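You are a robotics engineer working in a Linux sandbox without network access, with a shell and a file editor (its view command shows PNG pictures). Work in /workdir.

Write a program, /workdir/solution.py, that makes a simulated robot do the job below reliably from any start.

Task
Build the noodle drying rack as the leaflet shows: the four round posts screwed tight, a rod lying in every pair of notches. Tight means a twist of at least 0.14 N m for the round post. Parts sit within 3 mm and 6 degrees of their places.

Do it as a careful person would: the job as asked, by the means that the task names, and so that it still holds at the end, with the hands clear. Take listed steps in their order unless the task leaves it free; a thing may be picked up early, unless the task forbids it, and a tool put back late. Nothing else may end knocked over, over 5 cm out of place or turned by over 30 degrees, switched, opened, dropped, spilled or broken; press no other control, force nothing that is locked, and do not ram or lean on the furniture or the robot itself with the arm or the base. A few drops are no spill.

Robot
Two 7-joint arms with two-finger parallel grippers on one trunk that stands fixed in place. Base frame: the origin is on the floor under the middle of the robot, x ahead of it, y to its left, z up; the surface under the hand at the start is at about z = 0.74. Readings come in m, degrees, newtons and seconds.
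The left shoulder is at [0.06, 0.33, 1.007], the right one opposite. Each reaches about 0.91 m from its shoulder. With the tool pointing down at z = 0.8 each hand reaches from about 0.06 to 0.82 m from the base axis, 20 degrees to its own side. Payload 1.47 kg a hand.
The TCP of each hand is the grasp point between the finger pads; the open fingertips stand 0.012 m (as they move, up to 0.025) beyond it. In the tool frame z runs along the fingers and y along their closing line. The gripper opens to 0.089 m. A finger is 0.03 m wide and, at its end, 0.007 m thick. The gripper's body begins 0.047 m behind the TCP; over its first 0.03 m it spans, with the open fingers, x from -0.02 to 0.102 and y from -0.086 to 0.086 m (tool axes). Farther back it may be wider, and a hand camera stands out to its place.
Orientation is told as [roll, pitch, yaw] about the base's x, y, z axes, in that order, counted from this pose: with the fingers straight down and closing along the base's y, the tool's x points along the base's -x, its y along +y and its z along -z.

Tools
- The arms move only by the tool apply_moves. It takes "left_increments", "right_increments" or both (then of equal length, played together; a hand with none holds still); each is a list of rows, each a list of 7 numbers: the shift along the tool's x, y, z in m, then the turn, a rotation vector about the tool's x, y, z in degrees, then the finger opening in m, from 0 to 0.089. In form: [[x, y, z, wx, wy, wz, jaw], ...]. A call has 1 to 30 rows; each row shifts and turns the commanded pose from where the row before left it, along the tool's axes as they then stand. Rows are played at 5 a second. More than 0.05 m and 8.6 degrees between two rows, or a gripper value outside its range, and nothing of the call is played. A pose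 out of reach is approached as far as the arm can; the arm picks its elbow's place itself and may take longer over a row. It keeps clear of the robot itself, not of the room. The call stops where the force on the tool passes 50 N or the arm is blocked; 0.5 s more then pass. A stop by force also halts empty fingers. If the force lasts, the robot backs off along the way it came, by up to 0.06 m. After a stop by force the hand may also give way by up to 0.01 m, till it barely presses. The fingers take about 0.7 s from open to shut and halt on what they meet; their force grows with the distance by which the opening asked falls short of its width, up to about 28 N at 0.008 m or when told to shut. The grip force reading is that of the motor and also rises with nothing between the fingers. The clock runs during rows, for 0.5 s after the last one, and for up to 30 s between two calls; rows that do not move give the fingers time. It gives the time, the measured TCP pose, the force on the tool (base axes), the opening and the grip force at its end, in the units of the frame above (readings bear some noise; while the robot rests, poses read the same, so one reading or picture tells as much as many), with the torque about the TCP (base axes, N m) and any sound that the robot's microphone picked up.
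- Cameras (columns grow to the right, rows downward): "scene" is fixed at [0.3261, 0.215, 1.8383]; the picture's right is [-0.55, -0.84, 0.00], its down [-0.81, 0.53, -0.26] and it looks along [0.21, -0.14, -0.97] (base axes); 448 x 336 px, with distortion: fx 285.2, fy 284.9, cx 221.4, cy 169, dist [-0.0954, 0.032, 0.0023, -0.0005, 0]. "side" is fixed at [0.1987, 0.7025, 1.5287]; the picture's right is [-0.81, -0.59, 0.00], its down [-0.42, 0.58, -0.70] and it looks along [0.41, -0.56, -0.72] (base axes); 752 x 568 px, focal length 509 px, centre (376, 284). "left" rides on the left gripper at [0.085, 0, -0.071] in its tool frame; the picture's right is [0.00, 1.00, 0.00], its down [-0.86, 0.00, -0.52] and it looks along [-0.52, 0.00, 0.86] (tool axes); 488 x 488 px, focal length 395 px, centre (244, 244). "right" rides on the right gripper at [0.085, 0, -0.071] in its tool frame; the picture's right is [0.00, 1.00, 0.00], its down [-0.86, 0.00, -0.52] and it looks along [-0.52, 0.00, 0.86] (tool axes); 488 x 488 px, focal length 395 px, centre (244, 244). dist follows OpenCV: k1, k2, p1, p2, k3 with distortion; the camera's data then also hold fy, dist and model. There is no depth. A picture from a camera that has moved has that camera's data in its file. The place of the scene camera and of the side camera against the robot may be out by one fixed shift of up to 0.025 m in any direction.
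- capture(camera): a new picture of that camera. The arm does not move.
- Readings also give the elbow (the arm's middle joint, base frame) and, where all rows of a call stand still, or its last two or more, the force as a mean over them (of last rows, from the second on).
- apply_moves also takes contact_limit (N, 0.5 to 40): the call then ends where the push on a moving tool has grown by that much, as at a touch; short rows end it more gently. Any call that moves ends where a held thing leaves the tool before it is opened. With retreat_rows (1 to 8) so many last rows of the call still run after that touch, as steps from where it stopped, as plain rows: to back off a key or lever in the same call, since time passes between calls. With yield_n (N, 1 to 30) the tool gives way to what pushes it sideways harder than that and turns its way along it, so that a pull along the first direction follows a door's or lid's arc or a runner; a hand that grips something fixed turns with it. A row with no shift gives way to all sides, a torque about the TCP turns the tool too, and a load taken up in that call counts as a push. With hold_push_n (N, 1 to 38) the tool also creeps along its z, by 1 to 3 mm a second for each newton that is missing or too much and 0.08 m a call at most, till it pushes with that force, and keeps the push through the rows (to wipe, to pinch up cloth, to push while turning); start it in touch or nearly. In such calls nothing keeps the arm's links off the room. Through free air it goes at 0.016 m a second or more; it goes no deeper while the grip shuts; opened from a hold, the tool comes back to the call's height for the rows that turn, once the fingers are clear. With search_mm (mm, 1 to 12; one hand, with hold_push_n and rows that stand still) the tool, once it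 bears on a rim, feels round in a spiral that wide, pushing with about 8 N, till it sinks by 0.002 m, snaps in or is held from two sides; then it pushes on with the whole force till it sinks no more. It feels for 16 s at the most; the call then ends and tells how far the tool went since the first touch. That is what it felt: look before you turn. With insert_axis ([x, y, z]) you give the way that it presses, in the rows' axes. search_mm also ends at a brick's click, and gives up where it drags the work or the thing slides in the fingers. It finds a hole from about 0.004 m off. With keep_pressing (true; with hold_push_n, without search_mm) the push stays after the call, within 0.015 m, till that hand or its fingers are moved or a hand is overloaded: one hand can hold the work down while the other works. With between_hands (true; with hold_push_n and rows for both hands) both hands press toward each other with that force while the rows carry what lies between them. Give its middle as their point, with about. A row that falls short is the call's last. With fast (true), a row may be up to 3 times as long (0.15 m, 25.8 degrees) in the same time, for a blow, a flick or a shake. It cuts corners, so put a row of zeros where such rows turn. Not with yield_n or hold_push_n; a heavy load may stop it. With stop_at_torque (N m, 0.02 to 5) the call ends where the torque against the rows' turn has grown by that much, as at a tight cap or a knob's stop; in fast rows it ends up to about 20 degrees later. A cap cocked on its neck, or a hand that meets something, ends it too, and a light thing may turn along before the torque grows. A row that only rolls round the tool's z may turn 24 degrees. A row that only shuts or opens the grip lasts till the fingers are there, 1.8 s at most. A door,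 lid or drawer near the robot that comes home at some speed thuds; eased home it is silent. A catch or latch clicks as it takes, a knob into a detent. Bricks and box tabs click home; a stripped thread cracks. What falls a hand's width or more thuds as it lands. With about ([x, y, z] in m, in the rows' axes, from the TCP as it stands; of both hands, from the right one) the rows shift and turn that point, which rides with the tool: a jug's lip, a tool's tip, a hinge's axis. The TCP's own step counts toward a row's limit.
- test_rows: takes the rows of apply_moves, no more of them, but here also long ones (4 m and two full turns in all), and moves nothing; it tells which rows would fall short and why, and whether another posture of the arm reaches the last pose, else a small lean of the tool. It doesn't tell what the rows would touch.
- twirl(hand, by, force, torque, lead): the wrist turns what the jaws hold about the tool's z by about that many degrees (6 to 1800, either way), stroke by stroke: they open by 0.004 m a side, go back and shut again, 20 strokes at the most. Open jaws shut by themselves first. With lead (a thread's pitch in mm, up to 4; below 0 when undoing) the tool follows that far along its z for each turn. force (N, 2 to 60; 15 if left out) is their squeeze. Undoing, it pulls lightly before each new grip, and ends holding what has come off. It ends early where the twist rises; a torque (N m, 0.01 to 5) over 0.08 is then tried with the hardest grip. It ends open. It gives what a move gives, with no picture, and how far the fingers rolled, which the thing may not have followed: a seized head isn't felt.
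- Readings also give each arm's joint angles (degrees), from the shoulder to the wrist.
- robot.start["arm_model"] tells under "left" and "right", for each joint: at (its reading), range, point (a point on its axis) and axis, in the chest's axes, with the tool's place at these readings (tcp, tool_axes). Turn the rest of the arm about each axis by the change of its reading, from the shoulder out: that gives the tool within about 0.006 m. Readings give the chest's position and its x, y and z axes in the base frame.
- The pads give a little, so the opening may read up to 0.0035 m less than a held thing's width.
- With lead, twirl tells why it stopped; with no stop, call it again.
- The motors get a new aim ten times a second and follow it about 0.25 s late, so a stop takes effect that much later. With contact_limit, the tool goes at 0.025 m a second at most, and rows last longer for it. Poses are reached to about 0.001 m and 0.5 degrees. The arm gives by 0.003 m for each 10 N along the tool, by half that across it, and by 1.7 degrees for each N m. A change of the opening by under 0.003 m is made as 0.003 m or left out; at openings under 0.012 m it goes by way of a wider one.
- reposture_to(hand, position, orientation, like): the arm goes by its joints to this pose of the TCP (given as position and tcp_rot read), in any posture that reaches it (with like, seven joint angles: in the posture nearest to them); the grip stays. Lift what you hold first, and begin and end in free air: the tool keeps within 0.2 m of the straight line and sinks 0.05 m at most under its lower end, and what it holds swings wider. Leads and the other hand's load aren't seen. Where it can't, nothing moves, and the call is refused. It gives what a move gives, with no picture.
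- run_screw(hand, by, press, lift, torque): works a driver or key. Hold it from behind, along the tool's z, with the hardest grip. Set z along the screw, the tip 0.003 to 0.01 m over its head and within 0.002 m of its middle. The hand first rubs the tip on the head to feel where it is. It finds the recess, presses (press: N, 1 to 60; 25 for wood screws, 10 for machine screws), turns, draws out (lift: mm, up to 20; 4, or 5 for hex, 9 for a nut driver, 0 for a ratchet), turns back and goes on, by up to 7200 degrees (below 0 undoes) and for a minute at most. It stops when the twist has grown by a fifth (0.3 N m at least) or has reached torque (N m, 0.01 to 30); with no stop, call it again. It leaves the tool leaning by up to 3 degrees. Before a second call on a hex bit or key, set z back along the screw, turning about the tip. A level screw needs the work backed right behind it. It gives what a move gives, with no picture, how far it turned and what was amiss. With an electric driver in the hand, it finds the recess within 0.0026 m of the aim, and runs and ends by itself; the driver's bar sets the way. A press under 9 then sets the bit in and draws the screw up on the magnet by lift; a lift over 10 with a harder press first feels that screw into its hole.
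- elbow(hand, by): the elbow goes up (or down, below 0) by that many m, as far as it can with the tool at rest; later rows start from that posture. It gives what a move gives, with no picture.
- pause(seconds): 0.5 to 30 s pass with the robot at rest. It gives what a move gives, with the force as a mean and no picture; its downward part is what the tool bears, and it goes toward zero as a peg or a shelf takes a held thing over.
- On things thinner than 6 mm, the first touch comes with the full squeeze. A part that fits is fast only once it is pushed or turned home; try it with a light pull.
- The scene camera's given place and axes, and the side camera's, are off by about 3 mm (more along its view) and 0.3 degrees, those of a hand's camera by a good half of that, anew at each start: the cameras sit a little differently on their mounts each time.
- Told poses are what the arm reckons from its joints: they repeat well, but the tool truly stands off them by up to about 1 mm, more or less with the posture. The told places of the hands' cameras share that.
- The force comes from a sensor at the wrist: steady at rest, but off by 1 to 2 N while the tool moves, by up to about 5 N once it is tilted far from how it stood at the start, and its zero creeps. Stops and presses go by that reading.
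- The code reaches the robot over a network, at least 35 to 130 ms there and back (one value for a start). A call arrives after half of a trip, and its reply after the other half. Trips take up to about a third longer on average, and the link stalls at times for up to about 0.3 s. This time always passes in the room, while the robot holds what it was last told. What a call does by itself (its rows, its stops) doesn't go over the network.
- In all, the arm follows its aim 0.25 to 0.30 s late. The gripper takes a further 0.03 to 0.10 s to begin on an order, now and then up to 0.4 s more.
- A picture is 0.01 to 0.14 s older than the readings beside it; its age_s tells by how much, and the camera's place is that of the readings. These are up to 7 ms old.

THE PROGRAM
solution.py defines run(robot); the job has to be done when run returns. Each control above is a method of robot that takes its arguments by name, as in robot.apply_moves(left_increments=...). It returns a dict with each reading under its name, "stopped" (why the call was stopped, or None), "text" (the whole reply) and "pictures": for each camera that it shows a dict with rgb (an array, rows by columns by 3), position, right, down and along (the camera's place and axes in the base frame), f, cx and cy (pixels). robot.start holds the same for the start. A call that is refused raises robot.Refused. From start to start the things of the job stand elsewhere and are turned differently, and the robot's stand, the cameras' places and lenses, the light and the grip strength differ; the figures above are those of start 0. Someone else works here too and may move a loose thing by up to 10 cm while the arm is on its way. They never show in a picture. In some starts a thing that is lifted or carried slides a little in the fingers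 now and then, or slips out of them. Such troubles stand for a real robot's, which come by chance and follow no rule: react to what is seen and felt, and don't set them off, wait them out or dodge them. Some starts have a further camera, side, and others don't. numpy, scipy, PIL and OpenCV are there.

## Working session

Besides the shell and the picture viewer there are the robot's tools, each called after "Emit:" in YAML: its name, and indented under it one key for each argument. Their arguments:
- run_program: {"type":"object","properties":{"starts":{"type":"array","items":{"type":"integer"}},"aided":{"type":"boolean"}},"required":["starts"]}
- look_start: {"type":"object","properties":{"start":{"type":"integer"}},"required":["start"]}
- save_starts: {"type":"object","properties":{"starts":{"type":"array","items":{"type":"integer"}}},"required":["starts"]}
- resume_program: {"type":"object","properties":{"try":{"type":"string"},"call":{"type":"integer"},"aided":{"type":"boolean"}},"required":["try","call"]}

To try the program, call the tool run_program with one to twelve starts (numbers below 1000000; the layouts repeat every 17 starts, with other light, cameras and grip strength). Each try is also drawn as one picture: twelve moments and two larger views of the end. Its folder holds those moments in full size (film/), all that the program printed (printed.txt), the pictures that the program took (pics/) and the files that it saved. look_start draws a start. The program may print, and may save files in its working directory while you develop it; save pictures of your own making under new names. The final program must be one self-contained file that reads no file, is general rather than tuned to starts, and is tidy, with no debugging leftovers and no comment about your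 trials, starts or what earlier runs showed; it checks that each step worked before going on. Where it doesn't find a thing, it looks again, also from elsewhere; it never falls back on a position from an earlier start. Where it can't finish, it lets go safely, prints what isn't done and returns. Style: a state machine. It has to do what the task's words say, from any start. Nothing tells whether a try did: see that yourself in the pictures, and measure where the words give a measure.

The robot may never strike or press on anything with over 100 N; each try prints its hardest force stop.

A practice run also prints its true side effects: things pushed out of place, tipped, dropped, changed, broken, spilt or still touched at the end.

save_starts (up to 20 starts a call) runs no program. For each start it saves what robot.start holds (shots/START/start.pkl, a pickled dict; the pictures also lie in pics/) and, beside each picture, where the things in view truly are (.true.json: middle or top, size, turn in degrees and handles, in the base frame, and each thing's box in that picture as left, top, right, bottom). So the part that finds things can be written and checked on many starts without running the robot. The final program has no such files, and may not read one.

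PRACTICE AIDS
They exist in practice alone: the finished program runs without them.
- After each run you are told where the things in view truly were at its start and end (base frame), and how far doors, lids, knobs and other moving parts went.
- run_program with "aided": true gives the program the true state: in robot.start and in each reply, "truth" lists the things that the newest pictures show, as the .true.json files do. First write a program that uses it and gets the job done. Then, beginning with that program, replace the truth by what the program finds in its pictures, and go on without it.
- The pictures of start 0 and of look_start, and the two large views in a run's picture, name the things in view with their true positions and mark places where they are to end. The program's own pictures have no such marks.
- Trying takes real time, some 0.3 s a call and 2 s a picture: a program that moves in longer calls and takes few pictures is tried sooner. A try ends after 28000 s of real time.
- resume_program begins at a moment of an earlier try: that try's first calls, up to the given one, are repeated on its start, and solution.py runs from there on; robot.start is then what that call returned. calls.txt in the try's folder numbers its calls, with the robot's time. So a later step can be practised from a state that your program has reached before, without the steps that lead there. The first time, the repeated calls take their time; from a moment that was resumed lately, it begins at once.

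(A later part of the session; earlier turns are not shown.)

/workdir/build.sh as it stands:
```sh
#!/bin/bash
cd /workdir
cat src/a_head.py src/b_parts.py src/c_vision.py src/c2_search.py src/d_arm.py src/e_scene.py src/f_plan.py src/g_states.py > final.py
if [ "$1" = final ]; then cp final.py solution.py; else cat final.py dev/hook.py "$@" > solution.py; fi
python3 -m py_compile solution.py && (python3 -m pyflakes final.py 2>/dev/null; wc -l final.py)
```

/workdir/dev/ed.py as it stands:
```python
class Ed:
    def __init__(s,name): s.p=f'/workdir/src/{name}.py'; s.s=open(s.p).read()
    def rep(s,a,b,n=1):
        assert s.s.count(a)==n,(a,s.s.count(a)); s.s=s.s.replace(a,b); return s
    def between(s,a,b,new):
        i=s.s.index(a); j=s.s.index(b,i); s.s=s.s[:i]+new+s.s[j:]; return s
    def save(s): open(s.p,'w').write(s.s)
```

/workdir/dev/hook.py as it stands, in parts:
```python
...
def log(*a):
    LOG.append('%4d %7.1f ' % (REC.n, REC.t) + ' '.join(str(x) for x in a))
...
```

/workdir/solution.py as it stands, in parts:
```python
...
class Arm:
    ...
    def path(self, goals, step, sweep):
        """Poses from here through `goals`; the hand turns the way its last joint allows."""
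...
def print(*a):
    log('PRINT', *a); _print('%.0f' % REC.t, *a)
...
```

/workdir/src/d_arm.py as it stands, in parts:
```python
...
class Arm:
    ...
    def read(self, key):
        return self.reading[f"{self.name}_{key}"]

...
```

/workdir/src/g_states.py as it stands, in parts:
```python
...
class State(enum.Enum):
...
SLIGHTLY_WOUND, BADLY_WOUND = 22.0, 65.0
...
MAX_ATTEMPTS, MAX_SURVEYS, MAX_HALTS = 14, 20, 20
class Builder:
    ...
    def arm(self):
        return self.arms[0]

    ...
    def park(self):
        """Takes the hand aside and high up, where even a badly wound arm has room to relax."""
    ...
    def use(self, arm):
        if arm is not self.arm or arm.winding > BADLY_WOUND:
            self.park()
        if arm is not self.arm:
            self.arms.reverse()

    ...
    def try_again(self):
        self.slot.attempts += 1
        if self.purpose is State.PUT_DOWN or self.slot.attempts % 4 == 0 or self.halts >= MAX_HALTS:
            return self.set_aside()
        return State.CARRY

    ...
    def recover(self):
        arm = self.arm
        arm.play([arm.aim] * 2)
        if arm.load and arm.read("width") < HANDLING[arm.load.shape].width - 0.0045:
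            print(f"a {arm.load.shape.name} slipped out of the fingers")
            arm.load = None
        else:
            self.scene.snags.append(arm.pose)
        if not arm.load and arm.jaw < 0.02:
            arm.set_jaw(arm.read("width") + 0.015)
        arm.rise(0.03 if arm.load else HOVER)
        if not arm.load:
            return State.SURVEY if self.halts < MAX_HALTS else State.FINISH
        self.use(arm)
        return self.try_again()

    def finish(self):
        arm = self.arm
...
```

```bash
cd /workdir; n=$(grep -n "fell short" runs/037_start3052/log.txt | head -1 | awk '{print $2}'); echo $n; dev/lg 037_start3052 $((n-12)) $((n+32)) 170 | grep -v " fit "
```

```text
816
 804 1566.1 l 4 p [0.6154 -0.0691 1.2104] [-0.2 28.0 163.0] F [1.3 0.5 1.1] T [-0.06 0.25 -0.08] w 0.0884 j [ 44 -11 19] 
 805 1566.1 CHOOSE left step 4 rod at [0.0 0.051 0.117]
 806 1573.8 l 18 p [0.362 0.4715 1.1112] [5.2 14.0 -159.6] F [0.9 0.0 0.4] T [-0.02 0.17 -0.02] w 0.0884 j [ 22 -31 18] 
 807 1576.2 reposture left [0.3622 0.472 1.1114] [5.0 14.0 -159.6] [-24.2 -38.8 -3.9 130.9 4.4 74.6 -8.5] 
 808 1576.2 APPROACH right step 6 rail at [0.125 0.0 0.206]
 808 1576.2 plan right [ 0.5983 -0.2997 0.7591] cost 12.7 lean [30.0011 -0.4152] [ 5.141 29.5387] grip [0.0232 0. 0.0495] CARRY
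 809 1579.4 r 11 p [0.5539 -0.2984 0.8507] [0.6 30.1 -179.6] F [-1.0 1.1 -0.4] T [-0.16 -0.15 -0.06] w 0.0351 j [-16 13 41] 
 810 1579.4 GRASP right step 6 rail at [0.125 0.0 0.206]
 811 1584.4 r 20 p [0.554 -0.2997 0.779] [0.5 30.1 -179.6] F [-0.6 1.0 -0.5] T [-0.16 -0.11 -0.06] w 0.0351 j [ -7 1 113] cl4.0 
 813 1585.7 r 1 p [0.5536 -0.2997 0.7792] [0.5 30.1 -179.6] F [-0.6 1.1 0.1] T [-0.14 -0.1 -0.03] w 0.0221 j [ -7 1 113] 
 814 1587.0 r 3 p [0.5532 -0.3002 0.8144] [0.5 30.1 -179.7] F [-1.0 0.6 -0.4] T [-0.11 -0.08 -0.03] w 0.0221 j [ 31 -40 108] 
 814 1587.0 CARRY right step 6 rail at [0.125 0.0 0.206]
 815 1591.3 r 18 p [0.5725 -0.2706 1.1077] [1.4 27.2 -169.7] F [-0.7 0.6 -1.2] T [-0.12 -0.11 -0.04] w 0.0221 j [ 53 -80 148] 
 816 1593.0 r 17 p [0.6126 -0.1999 1.107] [0.8 23.4 -147.7] F [-0.5 1.0 -1.1] T [-0.15 -0.07 -0.04] w 0.0221 j [ 20 -61 147] 
 816 1593.0 PRINT stopped while trying to bring it over its place and look at both: the arm fell short
 816 1593.0 RECOVER right step 6 rail at [0.125 0.0 0.206]
 817 1594.0 r 2 p [0.6126 -0.1992 1.1067] [0.8 23.4 -147.8] F [-0.7 0.9 -1.2] T [-0.15 -0.1 -0.05] w 0.0221 j [ 20 -61 147] 
 818 1594.8 r 3 p [0.6124 -0.1993 1.1077] [0.8 23.5 -147.7] F [-0.8 0.8 -1.0] T [-0.13 -0.09 -0.04] w 0.0221 j [ 20 -61 147] 
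 818 1594.8 CARRY right step 6 rail at [0.125 0.0 0.206]
 819 1595.7 r 13 p [0.6124 -0.1994 1.1075] [0.8 23.5 -147.3] F [-0.5 0.6 -1.0] T [-0.11 -0.06 -0.03] w 0.0221 j [ 20 -61 146] 
 819 1595.7 PRINT stopped while trying to bring it over its place and look at both: the arm fell short
 819 1595.7 RECOVER right step 6 rail at [0.125 0.0 0.206]
 820 1596.6 r 2 p [0.6124 -0.1994 1.1075] [0.8 23.5 -147.2] F [-0.5 0.7 -0.9] T [-0.12 -0.06 -0.03] w 0.0221 j [ 20 -61 146] 
 821 1597.4 r 3 p [0.6119 -0.1992 1.1086] [0.8 23.6 -147.2] F [-0.7 0.9 -1.0] T [-0.15 -0.09 -0.05] w 0.0221 j [ 20 -61 146] 
 821 1597.4 CARRY right step 6 rail at [0.125 0.0 0.206]
 822 1598.3 r 13 p [0.6121 -0.1982 1.1082] [0.9 23.6 -147.2] F [-0.9 0.8 -1.6] T [-0.12 -0.15 -0.05] w 0.0221 j [ 20 -62 146] 
 822 1598.3 PRINT stopped while trying to bring it over its place and look at both: the arm fell short
 822 1598.3 RECOVER right step 6 rail at [0.125 0.0 0.206]
 823 1599.2 r 2 p [0.6121 -0.1983 1.1082] [0.8 23.6 -147.2] F [-0.8 0.9 -1.5] T [-0.14 -0.13 -0.05] w 0.0221 j [ 20 -62 146] 
 824 1600.0 r 3 p [0.6118 -0.1983 1.1089] [0.9 23.6 -147.2] F [-1.1 0.8 -1.4] T [-0.12 -0.16 -0.05] w 0.0221 j [ 20 -62 146] 
 824 1600.0 SET_ASIDE right step 6 rail at [0.125 0.0 0.206]
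 825 1600.0 PUT_DOWN right step 6 rail at [0.125 0.0 0.206]
 826 1606.5 r 27 p [0.5845 -0.4157 0.8144] [0.3 30.3 -159.5] F [-1.1 1.1 -1.4] T [-0.16 -0.17 -0.08] w 0.0221 j [ 8 -41 74] 
 827 1608.7 r 8 p [0.5822 -0.4146 0.7856] [-0.1 29.9 -159.7] F [-0.9 1.0 -1.1] T [-0.16 -0.12 -0.07] w 0.0221 j [ 6 -38 68] cl4.0 
 828 1611.3 r 10 p [0.583 -0.4153 0.7793] [-0.1 30.1 -159.7] F [-0.4 1.0 -0.8] T [-0.11 -0.15 -0.05] w 0.0221 j [ 5 -37 67] cl3.0 TOUCH 10
 829 1612.7 r 3 p [0.583 -0.4154 0.7793] [-0.1 30.1 -159.7] F [-0.3 1.0 -0.5] T [-0.14 -0.05 -0.05] w 0.0343 j [ 5 -37 67] 
 830 1614.1 r 4 p [0.568 -0.4204 0.8048] [-0.1 30.1 -159.7] F [-0.6 1.1 -0.7] T [-0.16 -0.11 -0.07] w 0.0343 j [ 6 -40 69] 
 831 1615.5 r 4 p [0.5683 -0.4206 0.85] [-0.1 30.1 -159.7] F [-0.9 0.6 -1.1] T [-0.08 -0.18 -0.05] w 0.0343 j [ 10 -44 80] 
 832 1617.5 r 7 p [0.5525 -0.4728 1.0876] [0.0 28.2 172.0] F [-0.6 0.4 -0.8] T [-0.11 -0.11 -0.02] w 0.0889 j [ 31 -76 141] 
 834 1619.2 r 5 p [0.5522 -0.3206 1.0872] [0.2 28.1 -179.6] F [-1.0 0.6 -0.7] T [-0.11 -0.16 -0.02] w 0.0889 j [ 60 -84 153] 
 835 1619.2 CHOOSE right step 6 rail at [0.125 0.0 0.206]
 836 1621.5 r 7 p [0.3618 -0.4712 1.1106] [-5.3 14.0 159.4] F [-1.2 0.9 -0.6] T [-0.16 -0.16 -0.02] w 0.0889 j [ 74 -126 144] 
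 837 1628.1 reposture right [0.3618 -0.4711 1.1107] [-5.1 14.0 159.6] [-18.6 -39.3 -7.6 131.1 1.4 74.4 -5.5] 
 838 1628.9 r 1 p [0.3617 -0.4714 1.1107] [-5.6 14.1 158.9] F [-0.7 0.5 -0.1] T [-0.1 -0.09 0.0] w 0.0889 j [-19 -8 -5] 
 839 1628.9 APPROACH right step 6 rail at [0.125 0.0 0.206]
 839 1628.9 plan right [ 0.5754 -0.3457 0.759 ] cost 12.5 lean [30.0031 0.3365] [ 5.1501 29.591 ] grip [ 0.0232 -0. 0.0495] CARRY
 840 1631.5 r 10 p [0.5309 -0.3464 0.8498] [0.2 29.8 -178.5] F [-1.1 0.8 -0.8] T [-0.14 -0.19 -0.03] w 0.0348 j [ 5 -1 -31] 
 841 1631.5 GRASP right step 6 rail at [0.125 0.0 0.206]
 842 1636.3 r 19 p [0.5302 -0.3471 0.7788] [0.5 30.3 -178.3] F [-0.5 0.8 -0.7] T [-0.13 -0.1 -0.03] w 0.0348 j [-40 49 -56] cl4.0 
 844 1637.6 r 1 p [0.5306 -0.3471 0.7792] [0.5 30.3 -178.3] F [-0.7 1.3 -0.9] T [-0.15 -0.15 -0.04] w 0.0221 j [-40 49 -56] 
 845 1638.8 r 3 p [0.5304 -0.3467 0.8134] [0.7 30.2 -178.1] F [-0.7 0.7 -1.2] T [-0.12 -0.1 -0.03] w 0.0221 j [-30 39 -60] 
 845 1638.8 CARRY right step 6 rail at [0.125 0.0 0.206]
 846 1642.9 r 17 p [0.5499 -0.3134 1.0815] [1.7 27.7 -168.8] F [-0.9 0.5 -1.4] T [-0.11 -0.14 -0.02] w 0.0221 j [ 8 -6 -10] 
 847 1646.8 r 16 p [0.7055 -0.0482 1.0821] [-0.1 30.4 -100.2] F [-0.1 1.2 -1.6] T [-0.14 -0.01 0.0] w 0.0221 j [ 13 5 -66] 
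 848 1646.8 SEAT right step 6 rail at [0.125 0.0 0.206]
```

```bash
cd /workdir; python3 - <<'EOF'
exec(open('dev/ed.py').read())
e=Ed('g_states')
e.rep('''            return State.SURVEY if self.halts < MAX_HALTS else State.FINISH
        self.use(arm)
        return self.try_again()
''','''            return State.SURVEY if self.halts < MAX_HALTS else State.FINISH
        if arm.winding > SLIGHTLY_WOUND:
            self.park()
        return self.try_again()
''')
e.save()
EOF
./build.sh
```

```text
2299 final.py
```

Emit:
run_program:
  starts: [3052,3074,136,151]
  aided: true

```text
start 3052: the program ran to its end; ended at 2197 s after 1137 calls; force stops 0; side effects: none; picture: runs/038_start3052/film.png
truly, at the start (base frame, m): noodle rack base middle [0.658, -0.022, 0.753], turned -1.0 degrees; square post middle [0.793, -0.24, 0.817], turned -90.0 degrees; square post middle [0.793, -0.3, 0.817], turned -90.0 degrees; square post middle [0.793, -0.36, 0.817], turned -90.0 degrees; square post middle [0.793, -0.42, 0.817], turned -90.0 degrees; notched rail middle [0.598, -0.24, 0.76], turned -90.0 degrees; notched rail middle [0.598, -0.3, 0.76], turned -90.0 degrees; notched rail middle [0.575, -0.346, 0.76], turned -89.0 degrees; notched rail middle [0.565, -0.467, 0.76], turned -71.0 degrees; drying rod middle [0.655, 0.422, 0.762], turned 0.0 degrees; drying rod middle [0.655, 0.39, 0.762], turned 0.0 degrees; drying rod middle [0.655, 0.358, 0.762], turned 0.0 degrees; drying rod middle [0.655, 0.326, 0.762], turned 0.0 degrees; drying rod middle [0.655, 0.294, 0.762], turned 0.0 degrees; drying rod middle [0.655, 0.262, 0.762], turned 0.0 degrees; drying rod middle [0.655, 0.23, 0.762], turned 0.0 degrees
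truly, at the end (base frame, m): noodle rack base middle [0.623, -0.019, 0.753], turned -10.0 degrees; square post middle [0.761, 0.043, 0.82], turned -103.0 degrees; square post middle [0.731, -0.125, 0.82], turned -103.0 degrees; square post middle [0.515, 0.086, 0.82], turned 167.0 degrees; square post middle [0.485, -0.081, 0.82], turned -103.0 degrees; notched rail middle [0.5, 0.004, 0.873], turned -9.0 degrees; notched rail middle [0.746, -0.04, 0.984], turned -10.0 degrees; notched rail middle [0.5, 0.002, 0.984], turned -10.0 degrees; notched rail middle [0.745, -0.04, 0.873], turned 170.0 degrees; drying rod middle [0.633, 0.03, 0.994], turned -10.0 degrees; drying rod middle [0.627, -0.003, 0.994], turned -10.0 degrees; drying rod middle [0.621, -0.035, 0.994], turned -10.0 degrees; drying rod middle [0.616, -0.069, 0.994], turned -10.0 degrees; drying rod middle [0.632, 0.031, 0.883], turned -10.0 degrees; drying rod middle [0.627, -0.001, 0.883], turned -10.0 degrees; drying rod middle [0.621, -0.035, 0.883], turned -10.0 degrees
222 stopped while trying to bring it over its place and look at both: stopped in row 6 (right hand): the held thing left the tool; the commanded pose is now the measured one
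223 a square post slipped out of the fingers
364 the rack is not where it was
1346 stopped while trying to bring it over its place and look at both: stopped in row 17 (right hand): the held thing left the tool; the commanded pose is now the measured one
1347 a round post slipped out of the fingers
2197 the rack is built
sim 2197s real 1539s cpu 145s calls 1137 surveys 3 halts 2 shifts 1 twists [0.04, 0.05, 0.21, 0.14, 0.16, 0.18, 0.19, 0.17]

start 3074: the program ran to its end; ended at 1279 s after 602 calls; force stops 0; side effects: noodle leg2 on the floor; picture: runs/038_start3074/film.png
truly, at the start (base frame, m): noodle rack base middle [0.699, 0.039, 0.753], turned -81.0 degrees; square post middle [0.793, -0.19, 0.817], turned -90.0 degrees; square post middle [0.793, -0.25, 0.817], turned -90.0 degrees; square post middle [0.793, -0.31, 0.817], turned -90.0 degrees; square post middle [0.793, -0.37, 0.817], turned -90.0 degrees; notched rail middle [0.598, -0.19, 0.76], turned -90.0 degrees; notched rail middle [0.598, -0.25, 0.76], turned -90.0 degrees; notched rail middle [0.598, -0.31, 0.76], turned -90.0 degrees; notched rail middle [0.558, -0.365, 0.76], turned 90.0 degrees; drying rod middle [0.637, 0.476, 0.762], turned 3.0 degrees; drying rod middle [0.638, 0.444, 0.762], turned 3.0 degrees; drying rod middle [0.64, 0.412, 0.762], turned 3.0 degrees; drying rod middle [0.641, 0.381, 0.762], turned 3.0 degrees; drying rod middle [0.643, 0.349, 0.762], turned 3.0 degrees; drying rod middle [0.644, 0.317, 0.762], turned 3.0 degrees; drying rod middle [0.646, 0.285, 0.762], turned 3.0 degrees
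truly, at the end (base frame, m): noodle rack base middle [0.57, 0.027, 0.753], turned -86.0 degrees; square post middle [0.645, 0.158, 0.82], turned -84.0 degrees; square post middle [0.664, -0.091, 0.82], turned -87.0 degrees; square post middle [0.19, 0.295, 0.011], turned 59.0 degrees; square post middle [0.476, 0.145, 0.82], turned -86.0 degrees; notched rail middle [0.598, -0.19, 0.76], turned -90.0 degrees; notched rail middle [0.598, -0.25, 0.76], turned -90.0 degrees; notched rail middle [0.598, -0.31, 0.76], turned -90.0 degrees; notched rail middle [0.558, -0.365, 0.76], turned 90.0 degrees; drying rod middle [0.637, 0.476, 0.762], turned 3.0 degrees; drying rod middle [0.638, 0.444, 0.762], turned 3.0 degrees; drying rod middle [0.64, 0.412, 0.762], turned 3.0 degrees; drying rod middle [0.641, 0.381, 0.762], turned 3.0 degrees; drying rod middle [0.643, 0.349, 0.762], turned 3.0 degrees; drying rod middle [0.644, 0.317, 0.762], turned 3.0 degrees; drying rod middle [0.646, 0.285, 0.762], turned 3.0 degrees
291 stopped while trying to bring it over its place and look at both: stopped in row 13 (right hand): the held thing left the tool; the commanded pose is now the measured one
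292 a square post slipped out of the fingers
344 not found: {'square post': 1}
485 step 2, square post at [-0.125, 0.085, 0.0] on the base: no way to get a part there
533 not found: {'square post': 1}
606 not found: {'square post': 1}
722 a square post is not where it was seen
770 not found: {'square post': 1}
852 not found: {'square post': 1}
930 not found: {'square post': 1}
930 step 2, square post at [-0.125, 0.085, 0.0] on the base: no way to get a part there
1008 not found: {'square post': 1}
1008 step 2, square post at [-0.125, 0.085, 0.0] on the base: no way to get a part there
1088 not found: {'square post': 1}
1088 step 2, square post at [-0.125, 0.085, 0.0] on the base: no way to get a part there
1170 not found: {'square post': 1}
1170 step 2, square post at [-0.125, 0.085, 0.0] on the base: no way to get a part there
1243 not found: {'square post': 1}
1279 not done: step 2, square post at [-0.125, 0.085, 0.0] on the base is missing
not done: step 3, rail at [-0.125, 0.0, 0.095] on the base is missing
not done: step 3, rail at [0.125, 0.0, 0.095] on the base is missing
not done: step 4, rod at [0.0, -0.051, 0.117] on the base is missing
not done: step 4, rod at [0.0, -0.017, 0.117] on the base is missing
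not done: step 4, rod at [0.0, 0.017, 0.117] on the base is missing
not done: step 4, rod at [0.0, 0.051, 0.117] on the base is missing
not done: step 5, round post at [-0.125, -0.085, 0.111] on the base is missing
not done: step 5, round post at [-0.125, 0.085, 0.111] on the base is missing
not done: step 5, round post at [0.125, -0.085, 0.111] on the base is missing
not done: step 5, round post at [0.125, 0.085, 0.111] on the base is missing
not done: step 6, rail at [-0.125, 0.0, 0.206] on the base is missing
not done: step 6, rail at [0.125, 0.0, 0.206] on the base is missing
not done: step 7, rod at [0.0, -0.051, 0.228] on the base is missing
not done: step 7, rod at [0.0, -0.017, 0.228] on the base is missing
not done: step 7, rod at [0.0, 0.017, 0.228] on the base is missing
not done: step 7, rod at [0.0, 0.051, 0.228] on the base is missing
sim 1279s real 1195s cpu 671s calls 602 surveys 13 halts 1 shifts 2 twists []

start 136: the program ran to its end; ended at 1703 s after 846 calls; force stops 0; side effects: none; picture: runs/038_start136/film.png
truly, at the start (base frame, m): noodle rack base middle [0.558, 0.048, 0.753], turned -99.0 degrees; square post middle [0.643, -0.19, 0.817], turned -90.0 degrees; square post middle [0.643, -0.25, 0.817], turned -90.0 degrees; square post middle [0.643, -0.31, 0.817], turned -90.0 degrees; square post middle [0.643, -0.37, 0.817], turned -90.0 degrees; notched rail middle [0.448, -0.19, 0.76], turned -90.0 degrees; notched rail middle [0.448, -0.25, 0.76], turned -90.0 degrees; notched rail middle [0.448, -0.31, 0.76], turned -90.0 degrees; notched rail middle [0.448, -0.37, 0.76], turned -90.0 degrees; drying rod middle [0.505, 0.472, 0.762], turned 0.0 degrees; drying rod middle [0.505, 0.44, 0.762],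 turned 0.0 degrees; drying rod middle [0.505, 0.408, 0.762], turned 0.0 degrees; drying rod middle [0.505, 0.376, 0.762], turned 0.0 degrees; drying rod middle [0.505, 0.344, 0.762], turned 0.0 degrees; drying rod middle [0.505, 0.312, 0.762], turned 0.0 degrees; drying rod middle [0.505, 0.28, 0.762], turned 0.0 degrees
truly, at the end (base frame, m): noodle rack base middle [0.443, 0.045, 0.753], turned -85.0 degrees; square post middle [0.516, 0.177, 0.82], turned -88.0 degrees; square post middle [0.347, 0.161, 0.82], turned 2.0 degrees; square post middle [0.54, -0.072, 0.82], turned -88.0 degrees; square post middle [0.37, -0.088, 0.82], turned -88.0 degrees; notched rail middle [0.433, 0.168, 0.873], turned -85.0 degrees; notched rail middle [0.456, -0.079, 0.873], turned -85.0 degrees; notched rail middle [0.433, 0.169, 0.984], turned -84.0 degrees; notched rail middle [0.456, -0.081, 0.984], turned -85.0 degrees; drying rod middle [0.395, 0.04, 0.994], turned -85.0 degrees; drying rod middle [0.428, 0.043, 0.994], turned -84.0 degrees; drying rod middle [0.461, 0.046, 0.994], turned -85.0 degrees; drying rod middle [0.496, 0.05, 0.994], turned -85.0 degrees; drying rod middle [0.394, 0.04, 0.883], turned -84.0 degrees; drying rod middle [0.427, 0.043, 0.883], turned -85.0 degrees; drying rod middle [0.495, 0.05, 0.883], turned -84.0 degrees
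444 stopped while trying to bring it over its place and look at both: stopped in row 6 (left hand): the held thing left the tool; the commanded pose is now the measured one
445 a rod slipped out of the fingers
1703 the rack is built
sim 1703s real 1170s cpu 96s calls 846 surveys 2 halts 1 shifts 1 twists [0.24, 0.21, 0.22, 0.2]

start 151: the program ran to its end; ended at 1897 s after 961 calls; force stops 0; side effects: none; picture: runs/038_start151/film.png
truly, at the start (base frame, m): noodle rack base middle [0.635, -0.01, 0.753], turned -90.0 degrees; square post middle [0.743, -0.24, 0.817], turned -90.0 degrees; square post middle [0.743, -0.3, 0.817], turned -90.0 degrees; square post middle [0.743, -0.36, 0.817], turned -90.0 degrees; square post middle [0.743, -0.42, 0.817], turned -90.0 degrees; notched rail middle [0.52, -0.242, 0.76], turned -78.0 degrees; notched rail middle [0.548, -0.3, 0.76], turned -90.0 degrees; notched rail middle [0.548, -0.36, 0.76], turned -90.0 degrees; notched rail middle [0.505, -0.405, 0.76], turned -95.0 degrees; drying rod middle [0.605, 0.422, 0.762], turned 0.0 degrees; drying rod middle [0.605, 0.39, 0.762], turned 0.0 degrees; drying rod middle [0.605, 0.358, 0.762], turned 0.0 degrees; drying rod middle [0.605, 0.326, 0.762], turned 0.0 degrees; drying rod middle [0.605, 0.294, 0.762], turned 0.0 degrees; drying rod middle [0.605, 0.262, 0.762], turned 0.0 degrees; drying rod middle [0.605, 0.23, 0.762], turned 0.0 degrees
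truly, at the end (base frame, m): noodle rack base middle [0.536, -0.017, 0.753], turned -91.0 degrees; square post middle [0.622, 0.107, 0.82], turned -93.0 degrees; square post middle [0.62, -0.143, 0.82], turned -94.0 degrees; square post middle [0.452, 0.109, 0.82], turned -4.0 degrees; square post middle [0.45, -0.141, 0.82], turned -94.0 degrees; notched rail middle [0.538, 0.107, 0.873], turned -91.0 degrees; notched rail middle [0.535, -0.143, 0.873], turned -90.0 degrees; notched rail middle [0.536, 0.109, 0.984], turned -90.0 degrees; notched rail middle [0.535, -0.141, 0.984], turned -90.0 degrees; drying rod middle [0.485, -0.017, 0.994], turned -90.0 degrees; drying rod middle [0.519, -0.017, 0.994], turned -90.0 degrees; drying rod middle [0.554, -0.017, 0.994], turned -90.0 degrees; drying rod middle [0.586, -0.016, 0.994], turned -90.0 degrees; drying rod middle [0.486, -0.017, 0.883], turned -91.0 degrees; drying rod middle [0.52, -0.016, 0.883], turned -91.0 degrees; drying rod middle [0.553, -0.018, 0.883], turned -91.0 degrees
452 stopped while trying to sweep the part away from a ledge: the fingers met something on the way down
1522 stopped while trying to take the part: stopped in row 3 (right hand): the held thing left the tool; the commanded pose is now the measured one
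1523 a rail slipped out of the fingers
1897 the rack is built
sim 1897s real 1365s cpu 175s calls 961 surveys 3 halts 2 shifts 1 twists [0.19, 0.23, 0.2, 0.2]
```

```bash
cd /workdir; n=$(grep "slipped" runs/038_start3074/log.txt | head -1 | awk '{print $1}'); echo $n; dev/lg 038_start3074 $((n-16)) $((n+3)) 190; cat dev/mt.py; ls runs/038_start3074 runs/038_start3074/film
```

```text
132
 116 259.9 fit base 2 views 1 score 0.81 106 at [ 0.6627 -0.0922 0.766 ] d [ 0.8 2. -0.1] [0. 0. 0.1]
 116 259.9 fit square post 1 views 1 score 0.84 65 at [ 0.6663 -0.1333 0.8945] d [ 0.6 -0.1 -0.9] [0. 0.2 0. ]
 116 259.9 fit square post 1 views 1 score 0.75 65 at [ 0.6663 -0.1333 0.8945] d [-0.1 0.1 1.9] [-0.3 -0.1 -0.2]
 116 259.9 fit square post 1 views 1 score 0.80 65 at [ 0.6663 -0.1333 0.8945] d [-0.7 -0.2 1.5] [-0. -0.4 -0. ]
 116 259.9 SEAT right step 2 square post at [-0.125 -0.085 0.0]
 117 264.0 r 16 p [0.6608 -0.091 0.8797] [0.2 14.5 -177.0] F [0.0 -0.4 0.0] T [0.06 0.01 0.0] w 0.022 j [12 13 31] cl8.0 
 118 267.7 r 14 p [0.6607 -0.0907 0.8595] [0.2 14.5 -177.0] F [0.0 -0.4 1.1] T [0.05 0.01 0.0] w 0.022 j [13 12 32] cl8.0 TOUCH 14
 119 269.1 r 3 p [0.6607 -0.0907 0.8596] [0.2 14.5 -177.0] F [0.1 -0.3 0.4] T [0.04 0.02 0.0] w 0.0368 j [13 12 32] 
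 120 270.5 r 4 p [0.6525 -0.0913 0.8886] [0.3 14.6 -177.0] F [0.1 -0.5 0.1] T [0.07 0.02 -0.01] w 0.0368 j [12 13 31] 
 121 271.9 r 4 p [0.6522 -0.0913 0.9336] [0.2 14.5 -177.0] F [-0.2 -0.4 0.0] T [0.06 -0.04 -0.01] w 0.0368 j [12 14 29] 
 121 271.9 CHECK right step 2 square post at [-0.125 -0.085 0.0]
 122 271.9 fit square post 1 views 1 score 0.80 89 at [ 0.6627 -0.0922 0.8245] d [ 0.2 1.5 -0.2] [-0.2 0.2 -0.2]
 122 271.9 CHOOSE right step 2 square post at [-0.125 -0.085 0.0]
 123 271.9 APPROACH right step 2 square post at [0.125 0.085 0.0]
 123 271.9 plan right [ 0.7944 -0.3076 0.817 ] cost 5.4 lean [15.0003 -0.0287] [14.67 1.1253] grip [-0.0201 0. 0.0904] CARRY
 124 275.3 r 8 p [0.7904 -0.3069 0.9222] [0.0 14.9 179.5] F [0.1 -0.5 0.2] T [0.08 0.01 0.0] w 0.0368 j [-4 10 7] 
 125 275.3 fit square post 1 views 1 score 0.83 95 at [ 0.7944 -0.3076 0.817 ] d [-2.4 -1.5 0.4] [-0.2 -0.2 0.3]
 125 275.3 GRASP right step 2 square post at [0.125 0.085 0.0]
 126 279.9 r 19 p [0.7874 -0.3092 0.8519] [0.1 15.5 -180.0] F [0.1 -0.6 0.4] T [0.09 0.02 0.01] w 0.0368 j [-4 9 7] cl4.0 
 127 279.9 fit square post 1 views 1 score 0.74 99 at [ 0.792 -0.3091 0.8175] d [0.4 0.4 1. ] [-0.1 -0.1 0.8]
 128 282.0 r 1 p [0.7878 -0.31 0.8511] [0.0 15.6 -180.0] F [0.2 -0.7 0.3] T [0.12 0.0 0.01] w 0.022 j [-4 9 7] 
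 129 283.2 r 3 p [0.7878 -0.31 0.8854] [0.1 15.5 -180.0] F [-0.1 -0.4 -0.1] T [0.07 -0.01 0.01] w 0.022 j [-4 9 6] 
 129 283.2 CARRY right step 2 square post at [0.125 0.085 0.0]
 130 288.2 r 21 p [0.6458 -0.1032 1.0052] [0.0 14.9 -178.2] F [0.1 -0.7 -0.5] T [0.12 0.01 0.01] w 0.022 j [12 13 27] 
 131 291.2 r 20 p [0.5134 0.0898 1.0064] [0.0 15.4 -176.7] F [0.1 -0.6 0.2] T [0.1 0.01 0.01] w 0.0 j [31 19 52] stopped in row 13 (right hand): the held thing left the tool; the commanded p
 131 291.2 PRINT stopped while trying to bring it over its place and look at both: stopped in row 13 (right hand): the held thing left the tool; the commanded pose is now the measured one
 131 291.2 RECOVER right step 2 square post at [0.125 0.085 0.0]
 132 292.2 r 2 p [0.5135 0.0898 1.0063] [0.0 15.3 -176.7] F [0.1 -0.6 0.2] T [0.1 0.01 0.01] w 0.0 j [31 19 52] ['heard: thud']
 132 292.2 PRINT a square post slipped out of the fingers
 133 293.2 r 1 p [0.5135 0.0897 1.0063] [0.0 15.3 -176.7] F [0.1 -0.5 0.4] T [0.09 0.01 0.01] w 0.0148 j [31 19 52] 
 134 295.1 r 6 p [0.5131 0.0897 1.0759] [0.0 15.3 -176.7] F [0.0 -0.6 0.0] T [0.1 0.0 0.01] w 0.0148 j [32 19 50] 
 134 295.1 SURVEY right step 2 square post at [0.125 0.085 0.0]
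 135 298.7 r 15 p [0.4219 -0.4206 1.0878] [-0.2 28.2 173.4] F [0.1 -0.3 0.4] T [0.06 0.02 0.01] w 0.0888 j [ 9 -19 5] 
"""mt.py run from to [cols] [scale] -> montage of captured pictures"""
import sys,pickle,cv2,numpy as np,os
run,a,b=sys.argv[1],int(sys.argv[2]),int(sys.argv[3]); cols=int(sys.argv[4]) if len(sys.argv)>4 else 4; sc=float(sys.argv[5]) if len(sys.argv)>5 else 0.8
first,calls=pickle.load(open(f'/workdir/runs/{run}/calls.pkl','rb')); ims=[]
for i,(n,k,r) in enumerate(calls,1):
    if a<=i<=b and n=='capture':
        im=cv2.imdecode(r['pictures'][k['camera']]['png'],1)[...,::-1]; im=cv2.resize(im,None,fx=sc,fy=sc,interpolation=cv2.INTER_AREA if sc<1 else cv2.INTER_CUBIC)
        cv2.putText(im,f'{i}{k["camera"][0]}',(4,16),0,0.5,(0,255,255),1); ims.append(im)
while len(ims)%cols: ims.append(ims[0]*0)
if os.path.exists('/workdir/v/a.png'): os.remove('/workdir/v/a.png')
cv2.imwrite('/workdir/v/a.png',np.vstack([np.hstack(ims[i:i+cols]) for i in range(0,len(ims),cols)]))
runs/038_start3074:
calls.pkl
calls.txt
film
film.png
log.txt
pics
printed.txt
solution.py

runs/038_start3074/film:
00_0s.png
01_28s.png
02_67s.png
03_130s.png
04_187s.png
05_251s.png
06_377s.png
07_476s.png
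08_677s.png
09_847s.png
10_1203s.png
11_1279s.png
```

View /workdir/runs/038_start3074/film.png

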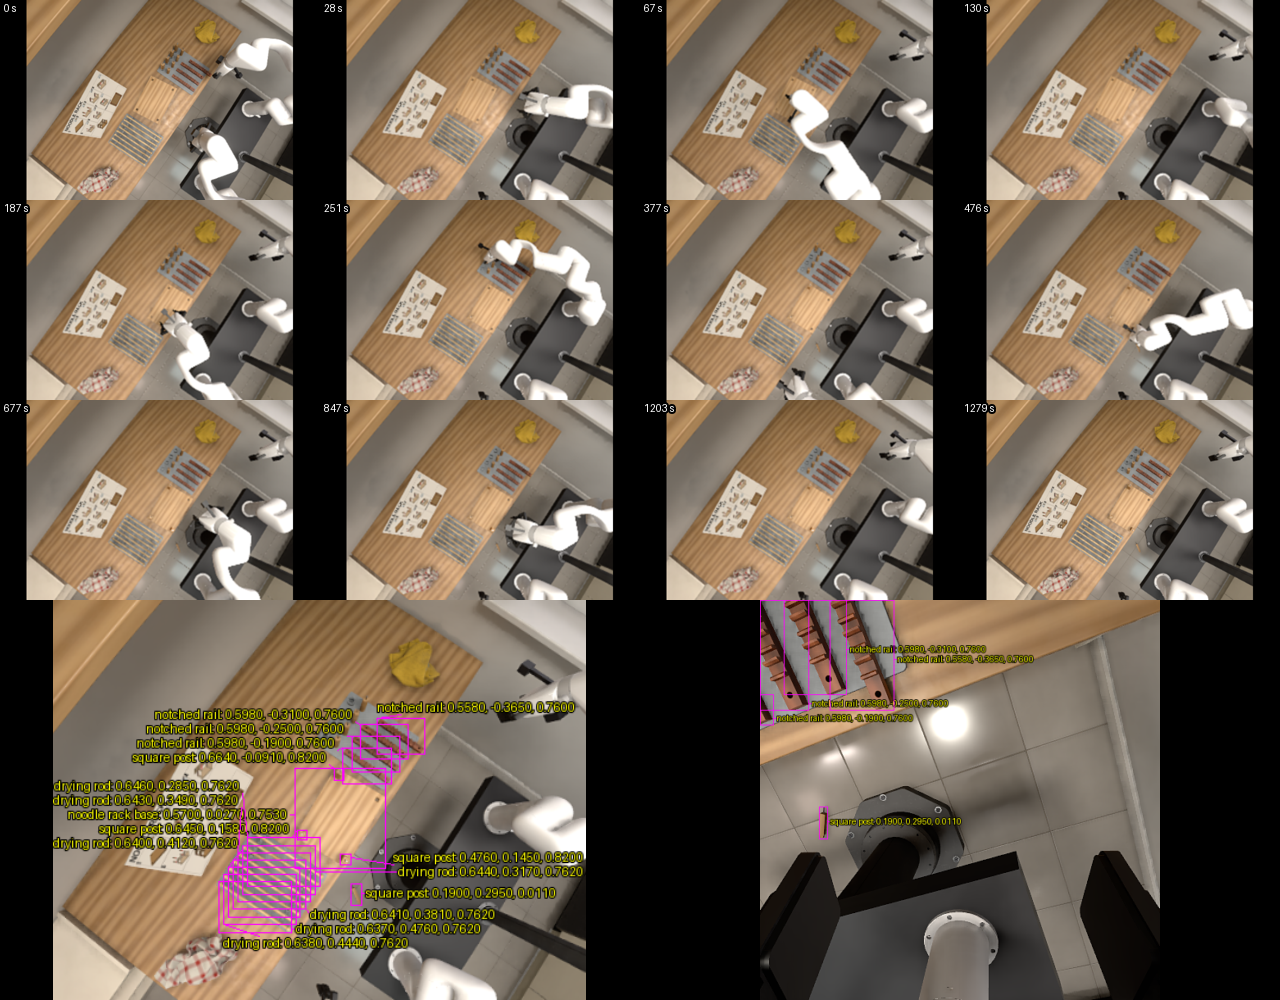

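```bash
cd /workdir; python3 - <<'EOF'
import glob,re,os,collections
rows=collections.OrderedDict()
for d in sorted(glob.glob('runs/*_start*')):
    if not os.path.exists(d+'/printed.txt'): continue
    t=open(d+'/printed.txt').read(); b=os.path.basename(d)[:3]
    stress='drop' in open(d+'/solution.py').read().split('DEV HOOK')[-1].lower() if os.path.exists(d+'/solution.py') else False
    r=rows.setdefault(b,[0,0,0,[],stress]); r[0]+=1; r[1]+=t.count('slipped out'); r[2]+='the rack is built' in t
    if 'the rack is built' not in t: r[3].append(d.split('start')[1]+('(nf)' if 'not found' in t else ''))
for b,r in rows.items(): print(b,*r)
EOF
grep -h "held thing left" runs/0{2,3}*/log.txt | grep -v PRINT | awk '{print $3,$6,$7,$8}' | head -0
cat dev/drop.py
```

```text
003 1 0 0 ['0'] False
004 1 0 0 ['0'] False
005 1 0 0 ['17'] False
006 8 0 0 ['0', '13', '30', '34', '47', '51', '64', '68'] False
007 1 0 0 ['68'] False
008 1 0 0 ['68'] False
009 1 0 0 ['68'] False
010 1 0 0 ['17'] False
011 1 0 0 ['17'] False
012 1 0 0 ['17'] False
013 1 0 0 ['9'] False
014 3 0 0 ['1', '5', '9'] False
015 10 0 0 ['1', '10', '14', '15', '16', '2', '4', '5', '7', '9'] False
016 1 2 0 ['0'] False
017 4 3 0 ['102', '103', '107(nf)', '111(nf)'] False
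018 1 0 0 ['111'] False
019 8 0 5 ['108(nf)', '110(nf)', '112(nf)'] False
022 9 6 5 ['115', '116', '118(nf)', '130'] False
023 4 18 1 ['0', '10', '4'] True
024 3 20 2 ['3'] True
025 12 11 11 ['122(nf)'] False
026 12 40 2 ['0(nf)', '1(nf)', '10', '11', '13', '16', '2', '4', '5', '7'] True
027 10 62 6 ['14', '15', '7', '8'] True
028 1 0 0 ['14'] False
029 1 0 0 ['14'] False
030 12 0 0 ['135', '136', '137', '138', '139', '140', '141', '142', '143', '144', '145', '146'] False
031 2 2 2 [] False
037 12 6 12 [] False
038 4 5 3 ['3074(nf)'] False

# ==== DEV: deliberate drops, to practise the recovery
MAX_SURVEYS, MAX_HALTS = 40, 40
RNG = np.random.default_rng(None)
DROP = {'armed': False, 'n': 0, 'p': 0.3}
_carry = Builder.carry
def carry(self):
    DROP['armed'] = self.slot.attempts == 1 and RNG.random() < {2: 0.3, 3: 0.35, 4: 0.12, 5: 0.55, 6: 0.45, 7: 0.2}[self.slot.step] and DROP['n'] < 10
    try:
        return _carry(self)
    finally:
        DROP['armed'] = False
Builder.carry = carry
_follow = Arm.follow
def follow(self, poses):
    if DROP['armed'] and self.load and len(poses) > 3:
        DROP['armed'] = False; DROP['n'] += 1
        k = int(RNG.integers(len(poses) // 6, len(poses) - 1)) + 1
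        if k > 1: self.play(poses[:k - 1])
        self.jaw = self.read('width') + 0.005
        self.play(poses[k - 1:k + 3])
        print('DROP', self.load.shape.name, 'at', self.pose[:3, 3], 'edge %.3f' % BUILDER.scene.ground.edge)
        self.set_jaw(0.0)
        raise Halted('dropped on purpose')
    return _follow(self, poses)
Arm.follow = follow
_shift_base = Builder.shift_base
def shift_base(self):
    sc = self.scene
    for shape in STOCK:
        for _ in range(max(sc.missing(shape), 0)):
            print('LOST', shape.name); STOCK[shape] -= 1
            gone = [[s for s in sc.slots if s.shape is shape and not s.part][-1]]
            for s in sc.slots:
                if any(g in s.supports for g in gone): gone.append(s)
            sc.slots = [s for s in sc.slots if s not in gone]
    return _shift_base(self)
Builder.shift_base = shift_base
```

```bash
cd /workdir; python3 - <<'EOF'
import glob,re,os,collections,numpy as np
rows=[]
for d in sorted(glob.glob('runs/0[123]*_start*')):
    if not os.path.exists(d+'/log.txt'): continue
    L=open(d+'/log.txt').read().split('\n')
    edge=None
    try: 
        for l in L:
            m=re.search(r'edge ([\d.]+)',l)
            if m: edge=float(m.group(1)); break
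    except: pass
    last=None; ev=[]
    for i,l in enumerate(L):
        m=re.search(r' [lr] \d+ p \[([-\d., ]+)\]',l)
        if m: last=[float(x) for x in m.group(1).split(',')]
        m=re.search(r'PRINT a (.*) slipped out',l)
        if m: ev.append([os.path.basename(d),m.group(1),last,edge,0])
        if 'PRINT not found' in l and ev and ev[-1][1] in l: ev[-1][4]+=1
    rows+=ev
c=collections.Counter((r[1],r[4]>=3) for r in rows); print(c)
for r in rows:
    if r[4]>=3: print(r)
print()
for r in rows:
    if 'post' in r[1] and r[3]: print(r[1],'%.2f %.2f'%(r[2][0]-r[3],r[2][2]),'LOST'*(r[4]>=3),end=' | ')
EOF
```

```text
Counter({('round post', False): 51, ('rail', False): 39, ('square post', False): 36, ('rod', False): 36, ('rod', True): 4, ('round post', True): 3, ('square post', True): 1})
['017_start111', 'rod', [0.6496, -0.0098, 1.0672], None, 4]
['022_start118', 'round post', [0.5062, -0.145, 1.0166], None, 3]
['023_start7', 'rod', [0.5839, 0.0425, 1.0251], 0.396, 3]
['025_start122', 'round post', [0.667, -0.1599, 1.018], None, 8]
['026_start0', 'rod', [0.4304, -0.0678, 0.9909], 0.298, 4]
['027_start10', 'round post', [0.6781, -0.046, 1.0166], 0.446, 3]
['027_start13', 'rod', [0.4745, 0.1295, 1.1301], 0.298, 3]
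['038_start3074', 'square post', [0.5135, 0.0898, 1.0063], None, 10]

square post 0.09 0.96  | square post 0.11 0.91  | round post 0.28 1.07  | round post 0.12 1.02  | square post 0.13 1.01  | square post 0.12 0.91  | square post 0.31 0.98  | round post 0.09 1.02  | square post 0.22 1.01  | square post 0.20 0.91  | square post 0.14 1.01  | round post 0.23 1.02  | round post 0.29 1.02  | round post 0.30 1.02  | square post 0.27 0.91  | round post 0.29 1.02  | square post 0.27 1.01  | round post 0.24 1.02  | square post 0.34 0.95  | round post 0.27 1.02  | round post 0.13 1.02  | round post 0.28 1.02  | round post 0.17 1.02  | square post 0.26 0.98  | round post 0.18 1.02  | square post 0.06 0.91  | square post 0.21 1.01  | round post 0.31 1.02  | round post 0.13 1.02  | square post 0.34 1.00  | round post 0.29 1.01  | round post 0.14 0.93  | round post 0.29 1.02  | round post 0.18 1.02  | square post 0.25 1.01  | round post 0.28 1.02  | round post 0.23 1.02 LOST | square post 0.21 0.98  | round post 0.30 1.02  | round post 0.25 1.02  | square post 0.23 0.94  | round post 0.18 1.02  | round post 0.24 1.02  | round post 0.16 1.07  | square post 0.23 0.91  | square post 0.22 1.01  | square post 0.30 1.03  | round post 0.30 1.00  | round post 0.24 1.00  | round post 0.12 1.02  | square post 0.22 1.01  | round post 0.07 1.02  | round post 0.29 1.02  | round post 0.29 1.02  | round post 0.29 1.00  | square post 0.21 0.91  | square post 0.21 1.01  | square post 0.13 1.01  | round post 0.22 1.02  | round post 0.17 1.02  | round post 0.21 1.02  | square post 0.22 0.91  | round post 0.24 1.02  | round post 0.29 1.02  | round post 0.16 1.02  | square post 0.21 1.01  | round post 0.27 1.02  | round post 0.29 1.02  | round post 0.10 1.02  | square post 0.29 0.98  | square post 0.33 0.89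  | square post 0.27 1.01  | round post 0.27 1.02  | 
```

```bash
cd /workdir; python3 - <<'EOF'
import glob,re,os,collections,numpy as np
for d in sorted(glob.glob('runs/0[123]*_start*')):
    if not os.path.exists(d+'/log.txt'): continue
    L=open(d+'/log.txt').read().split('\n')
    for i,l in enumerate(L):
        if 'held thing left' in l and 'PRINT' not in l:
            m=re.search(r' [lr] \d+ p \[([-\d., ]+)\]',l); p=[float(x) for x in m.group(1).split(',')]
            j=i
            while ' GRASP ' not in L[j]: j-=1
            what=L[j].split(',')[1].split(' at ')[0]
            st=[x.split()[2] for x in L[j:i] if re.match(r'\s*\d+\s+[\d.]+ [A-Z_]+ ',x) and 'PRINT' not in x][-1]
            nf=0
            for x in L[i+1:]:
                if 'PRINT not found' in x: nf+=1
                if 'CARRY' in x: break
            print(os.path.basename(d),what,st,np.round(p,2),'notfound x%d'%nf if nf else '')
EOF
```

```text
016_start0  square post CARRY [ 0.59 -0.32  1.01] 
016_start0  round post CARRY [ 0.59 -0.25  1.02] 
017_start103  rod CARRY [0.64 0.26 1.05] 
017_start111  rail CARRY [ 0.53 -0.35  0.9 ] 
017_start111  rod CARRY [ 0.65 -0.01  1.07] notfound x5
022_start114  square post CARRY [ 0.68 -0.37  1.01] 
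022_start114  rail GRASP [ 0.51 -0.42  0.81] 
022_start116  square post CARRY [0.49 0.07 1.03] 
022_start116  square post CARRY [ 0.76 -0.31  1.01] 
022_start118  round post CARRY [ 0.51 -0.15  1.02] notfound x3
022_start129  rail CARRY [ 0.57 -0.13  0.98] 
023_start10  square post CARRY [0.57 0.04 1.01] 
025_start120  rod CARRY [0.66 0.18 0.95] 
025_start120  round post CARRY [ 0.73 -0.29  0.95] 
025_start121  rail CARRY [ 0.6  -0.41  0.91] 
025_start122  round post CARRY [ 0.65 -0.15  1.02] 
025_start122  round post PUT_DOWN [ 0.59 -0.25  0.97] 
025_start122  round post CARRY [ 0.67 -0.16  1.02] 
025_start123  round post CARRY [ 0.52 -0.12  1.02] 
025_start126  round post CARRY [ 0.67 -0.12  1.01] 
025_start128  round post CARRY [ 0.74 -0.36  0.99] 
025_start131  rail CARRY [ 0.57 -0.19  0.98] 
026_start1  square post CARRY [ 0.72 -0.17  1.01] 
026_start1  rail CARRY [ 0.62 -0.55  0.98] 
026_start1  rail GRASP [ 0.6  -0.47  0.81] 
026_start1  rail RECOVER [ 0.6  -0.47  0.81] 
026_start11  square post CARRY [ 0.79 -0.37  0.95] 
026_start4  round post CARRY [ 0.47 -0.14  1.02] 
026_start9  square post CARRY [ 0.79 -0.42  1.  ] 
026_start9  round post PUT_DOWN [ 0.58 -0.55  0.94] 
026_start9  rod CARRY [0.64 0.25 1.13] notfound x1
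026_start9  rod RECOVER [0.64 0.25 1.13] notfound x1
027_start15  round post CARRY [ 0.69 -0.54  1.  ] 
027_start9  square post GRASP [ 0.77 -0.26  0.89] 
031_start136  rail CARRY [ 0.45 -0.37  0.93] 
031_start136  rod CARRY [0.49 0.24 1.13] 
037_start140  round post CARRY [ 0.59 -0.2   0.96] 
037_start147  rod CARRY [0.63 0.27 1.01] 
037_start3052  rail GRASP [ 0.6  -0.46  0.81] 
037_start3071  rail CARRY [ 0.6  -0.37  0.9 ] 
037_start3071  rod CARRY [0.61 0.29 1.12] 
037_start3095  rail CARRY [ 0.54 -0.36  1.05] 
038_start136  rod CARRY [0.56 0.25 0.91] 
038_start151  rail GRASP [ 0.55 -0.36  0.81] 
038_start3052  square post CARRY [ 0.63 -0.03  1.01] 
038_start3052  round post CARRY [ 0.68 -0.22  1.02] 
038_start3074  square post CARRY [0.51 0.09 1.01] notfound x1
```

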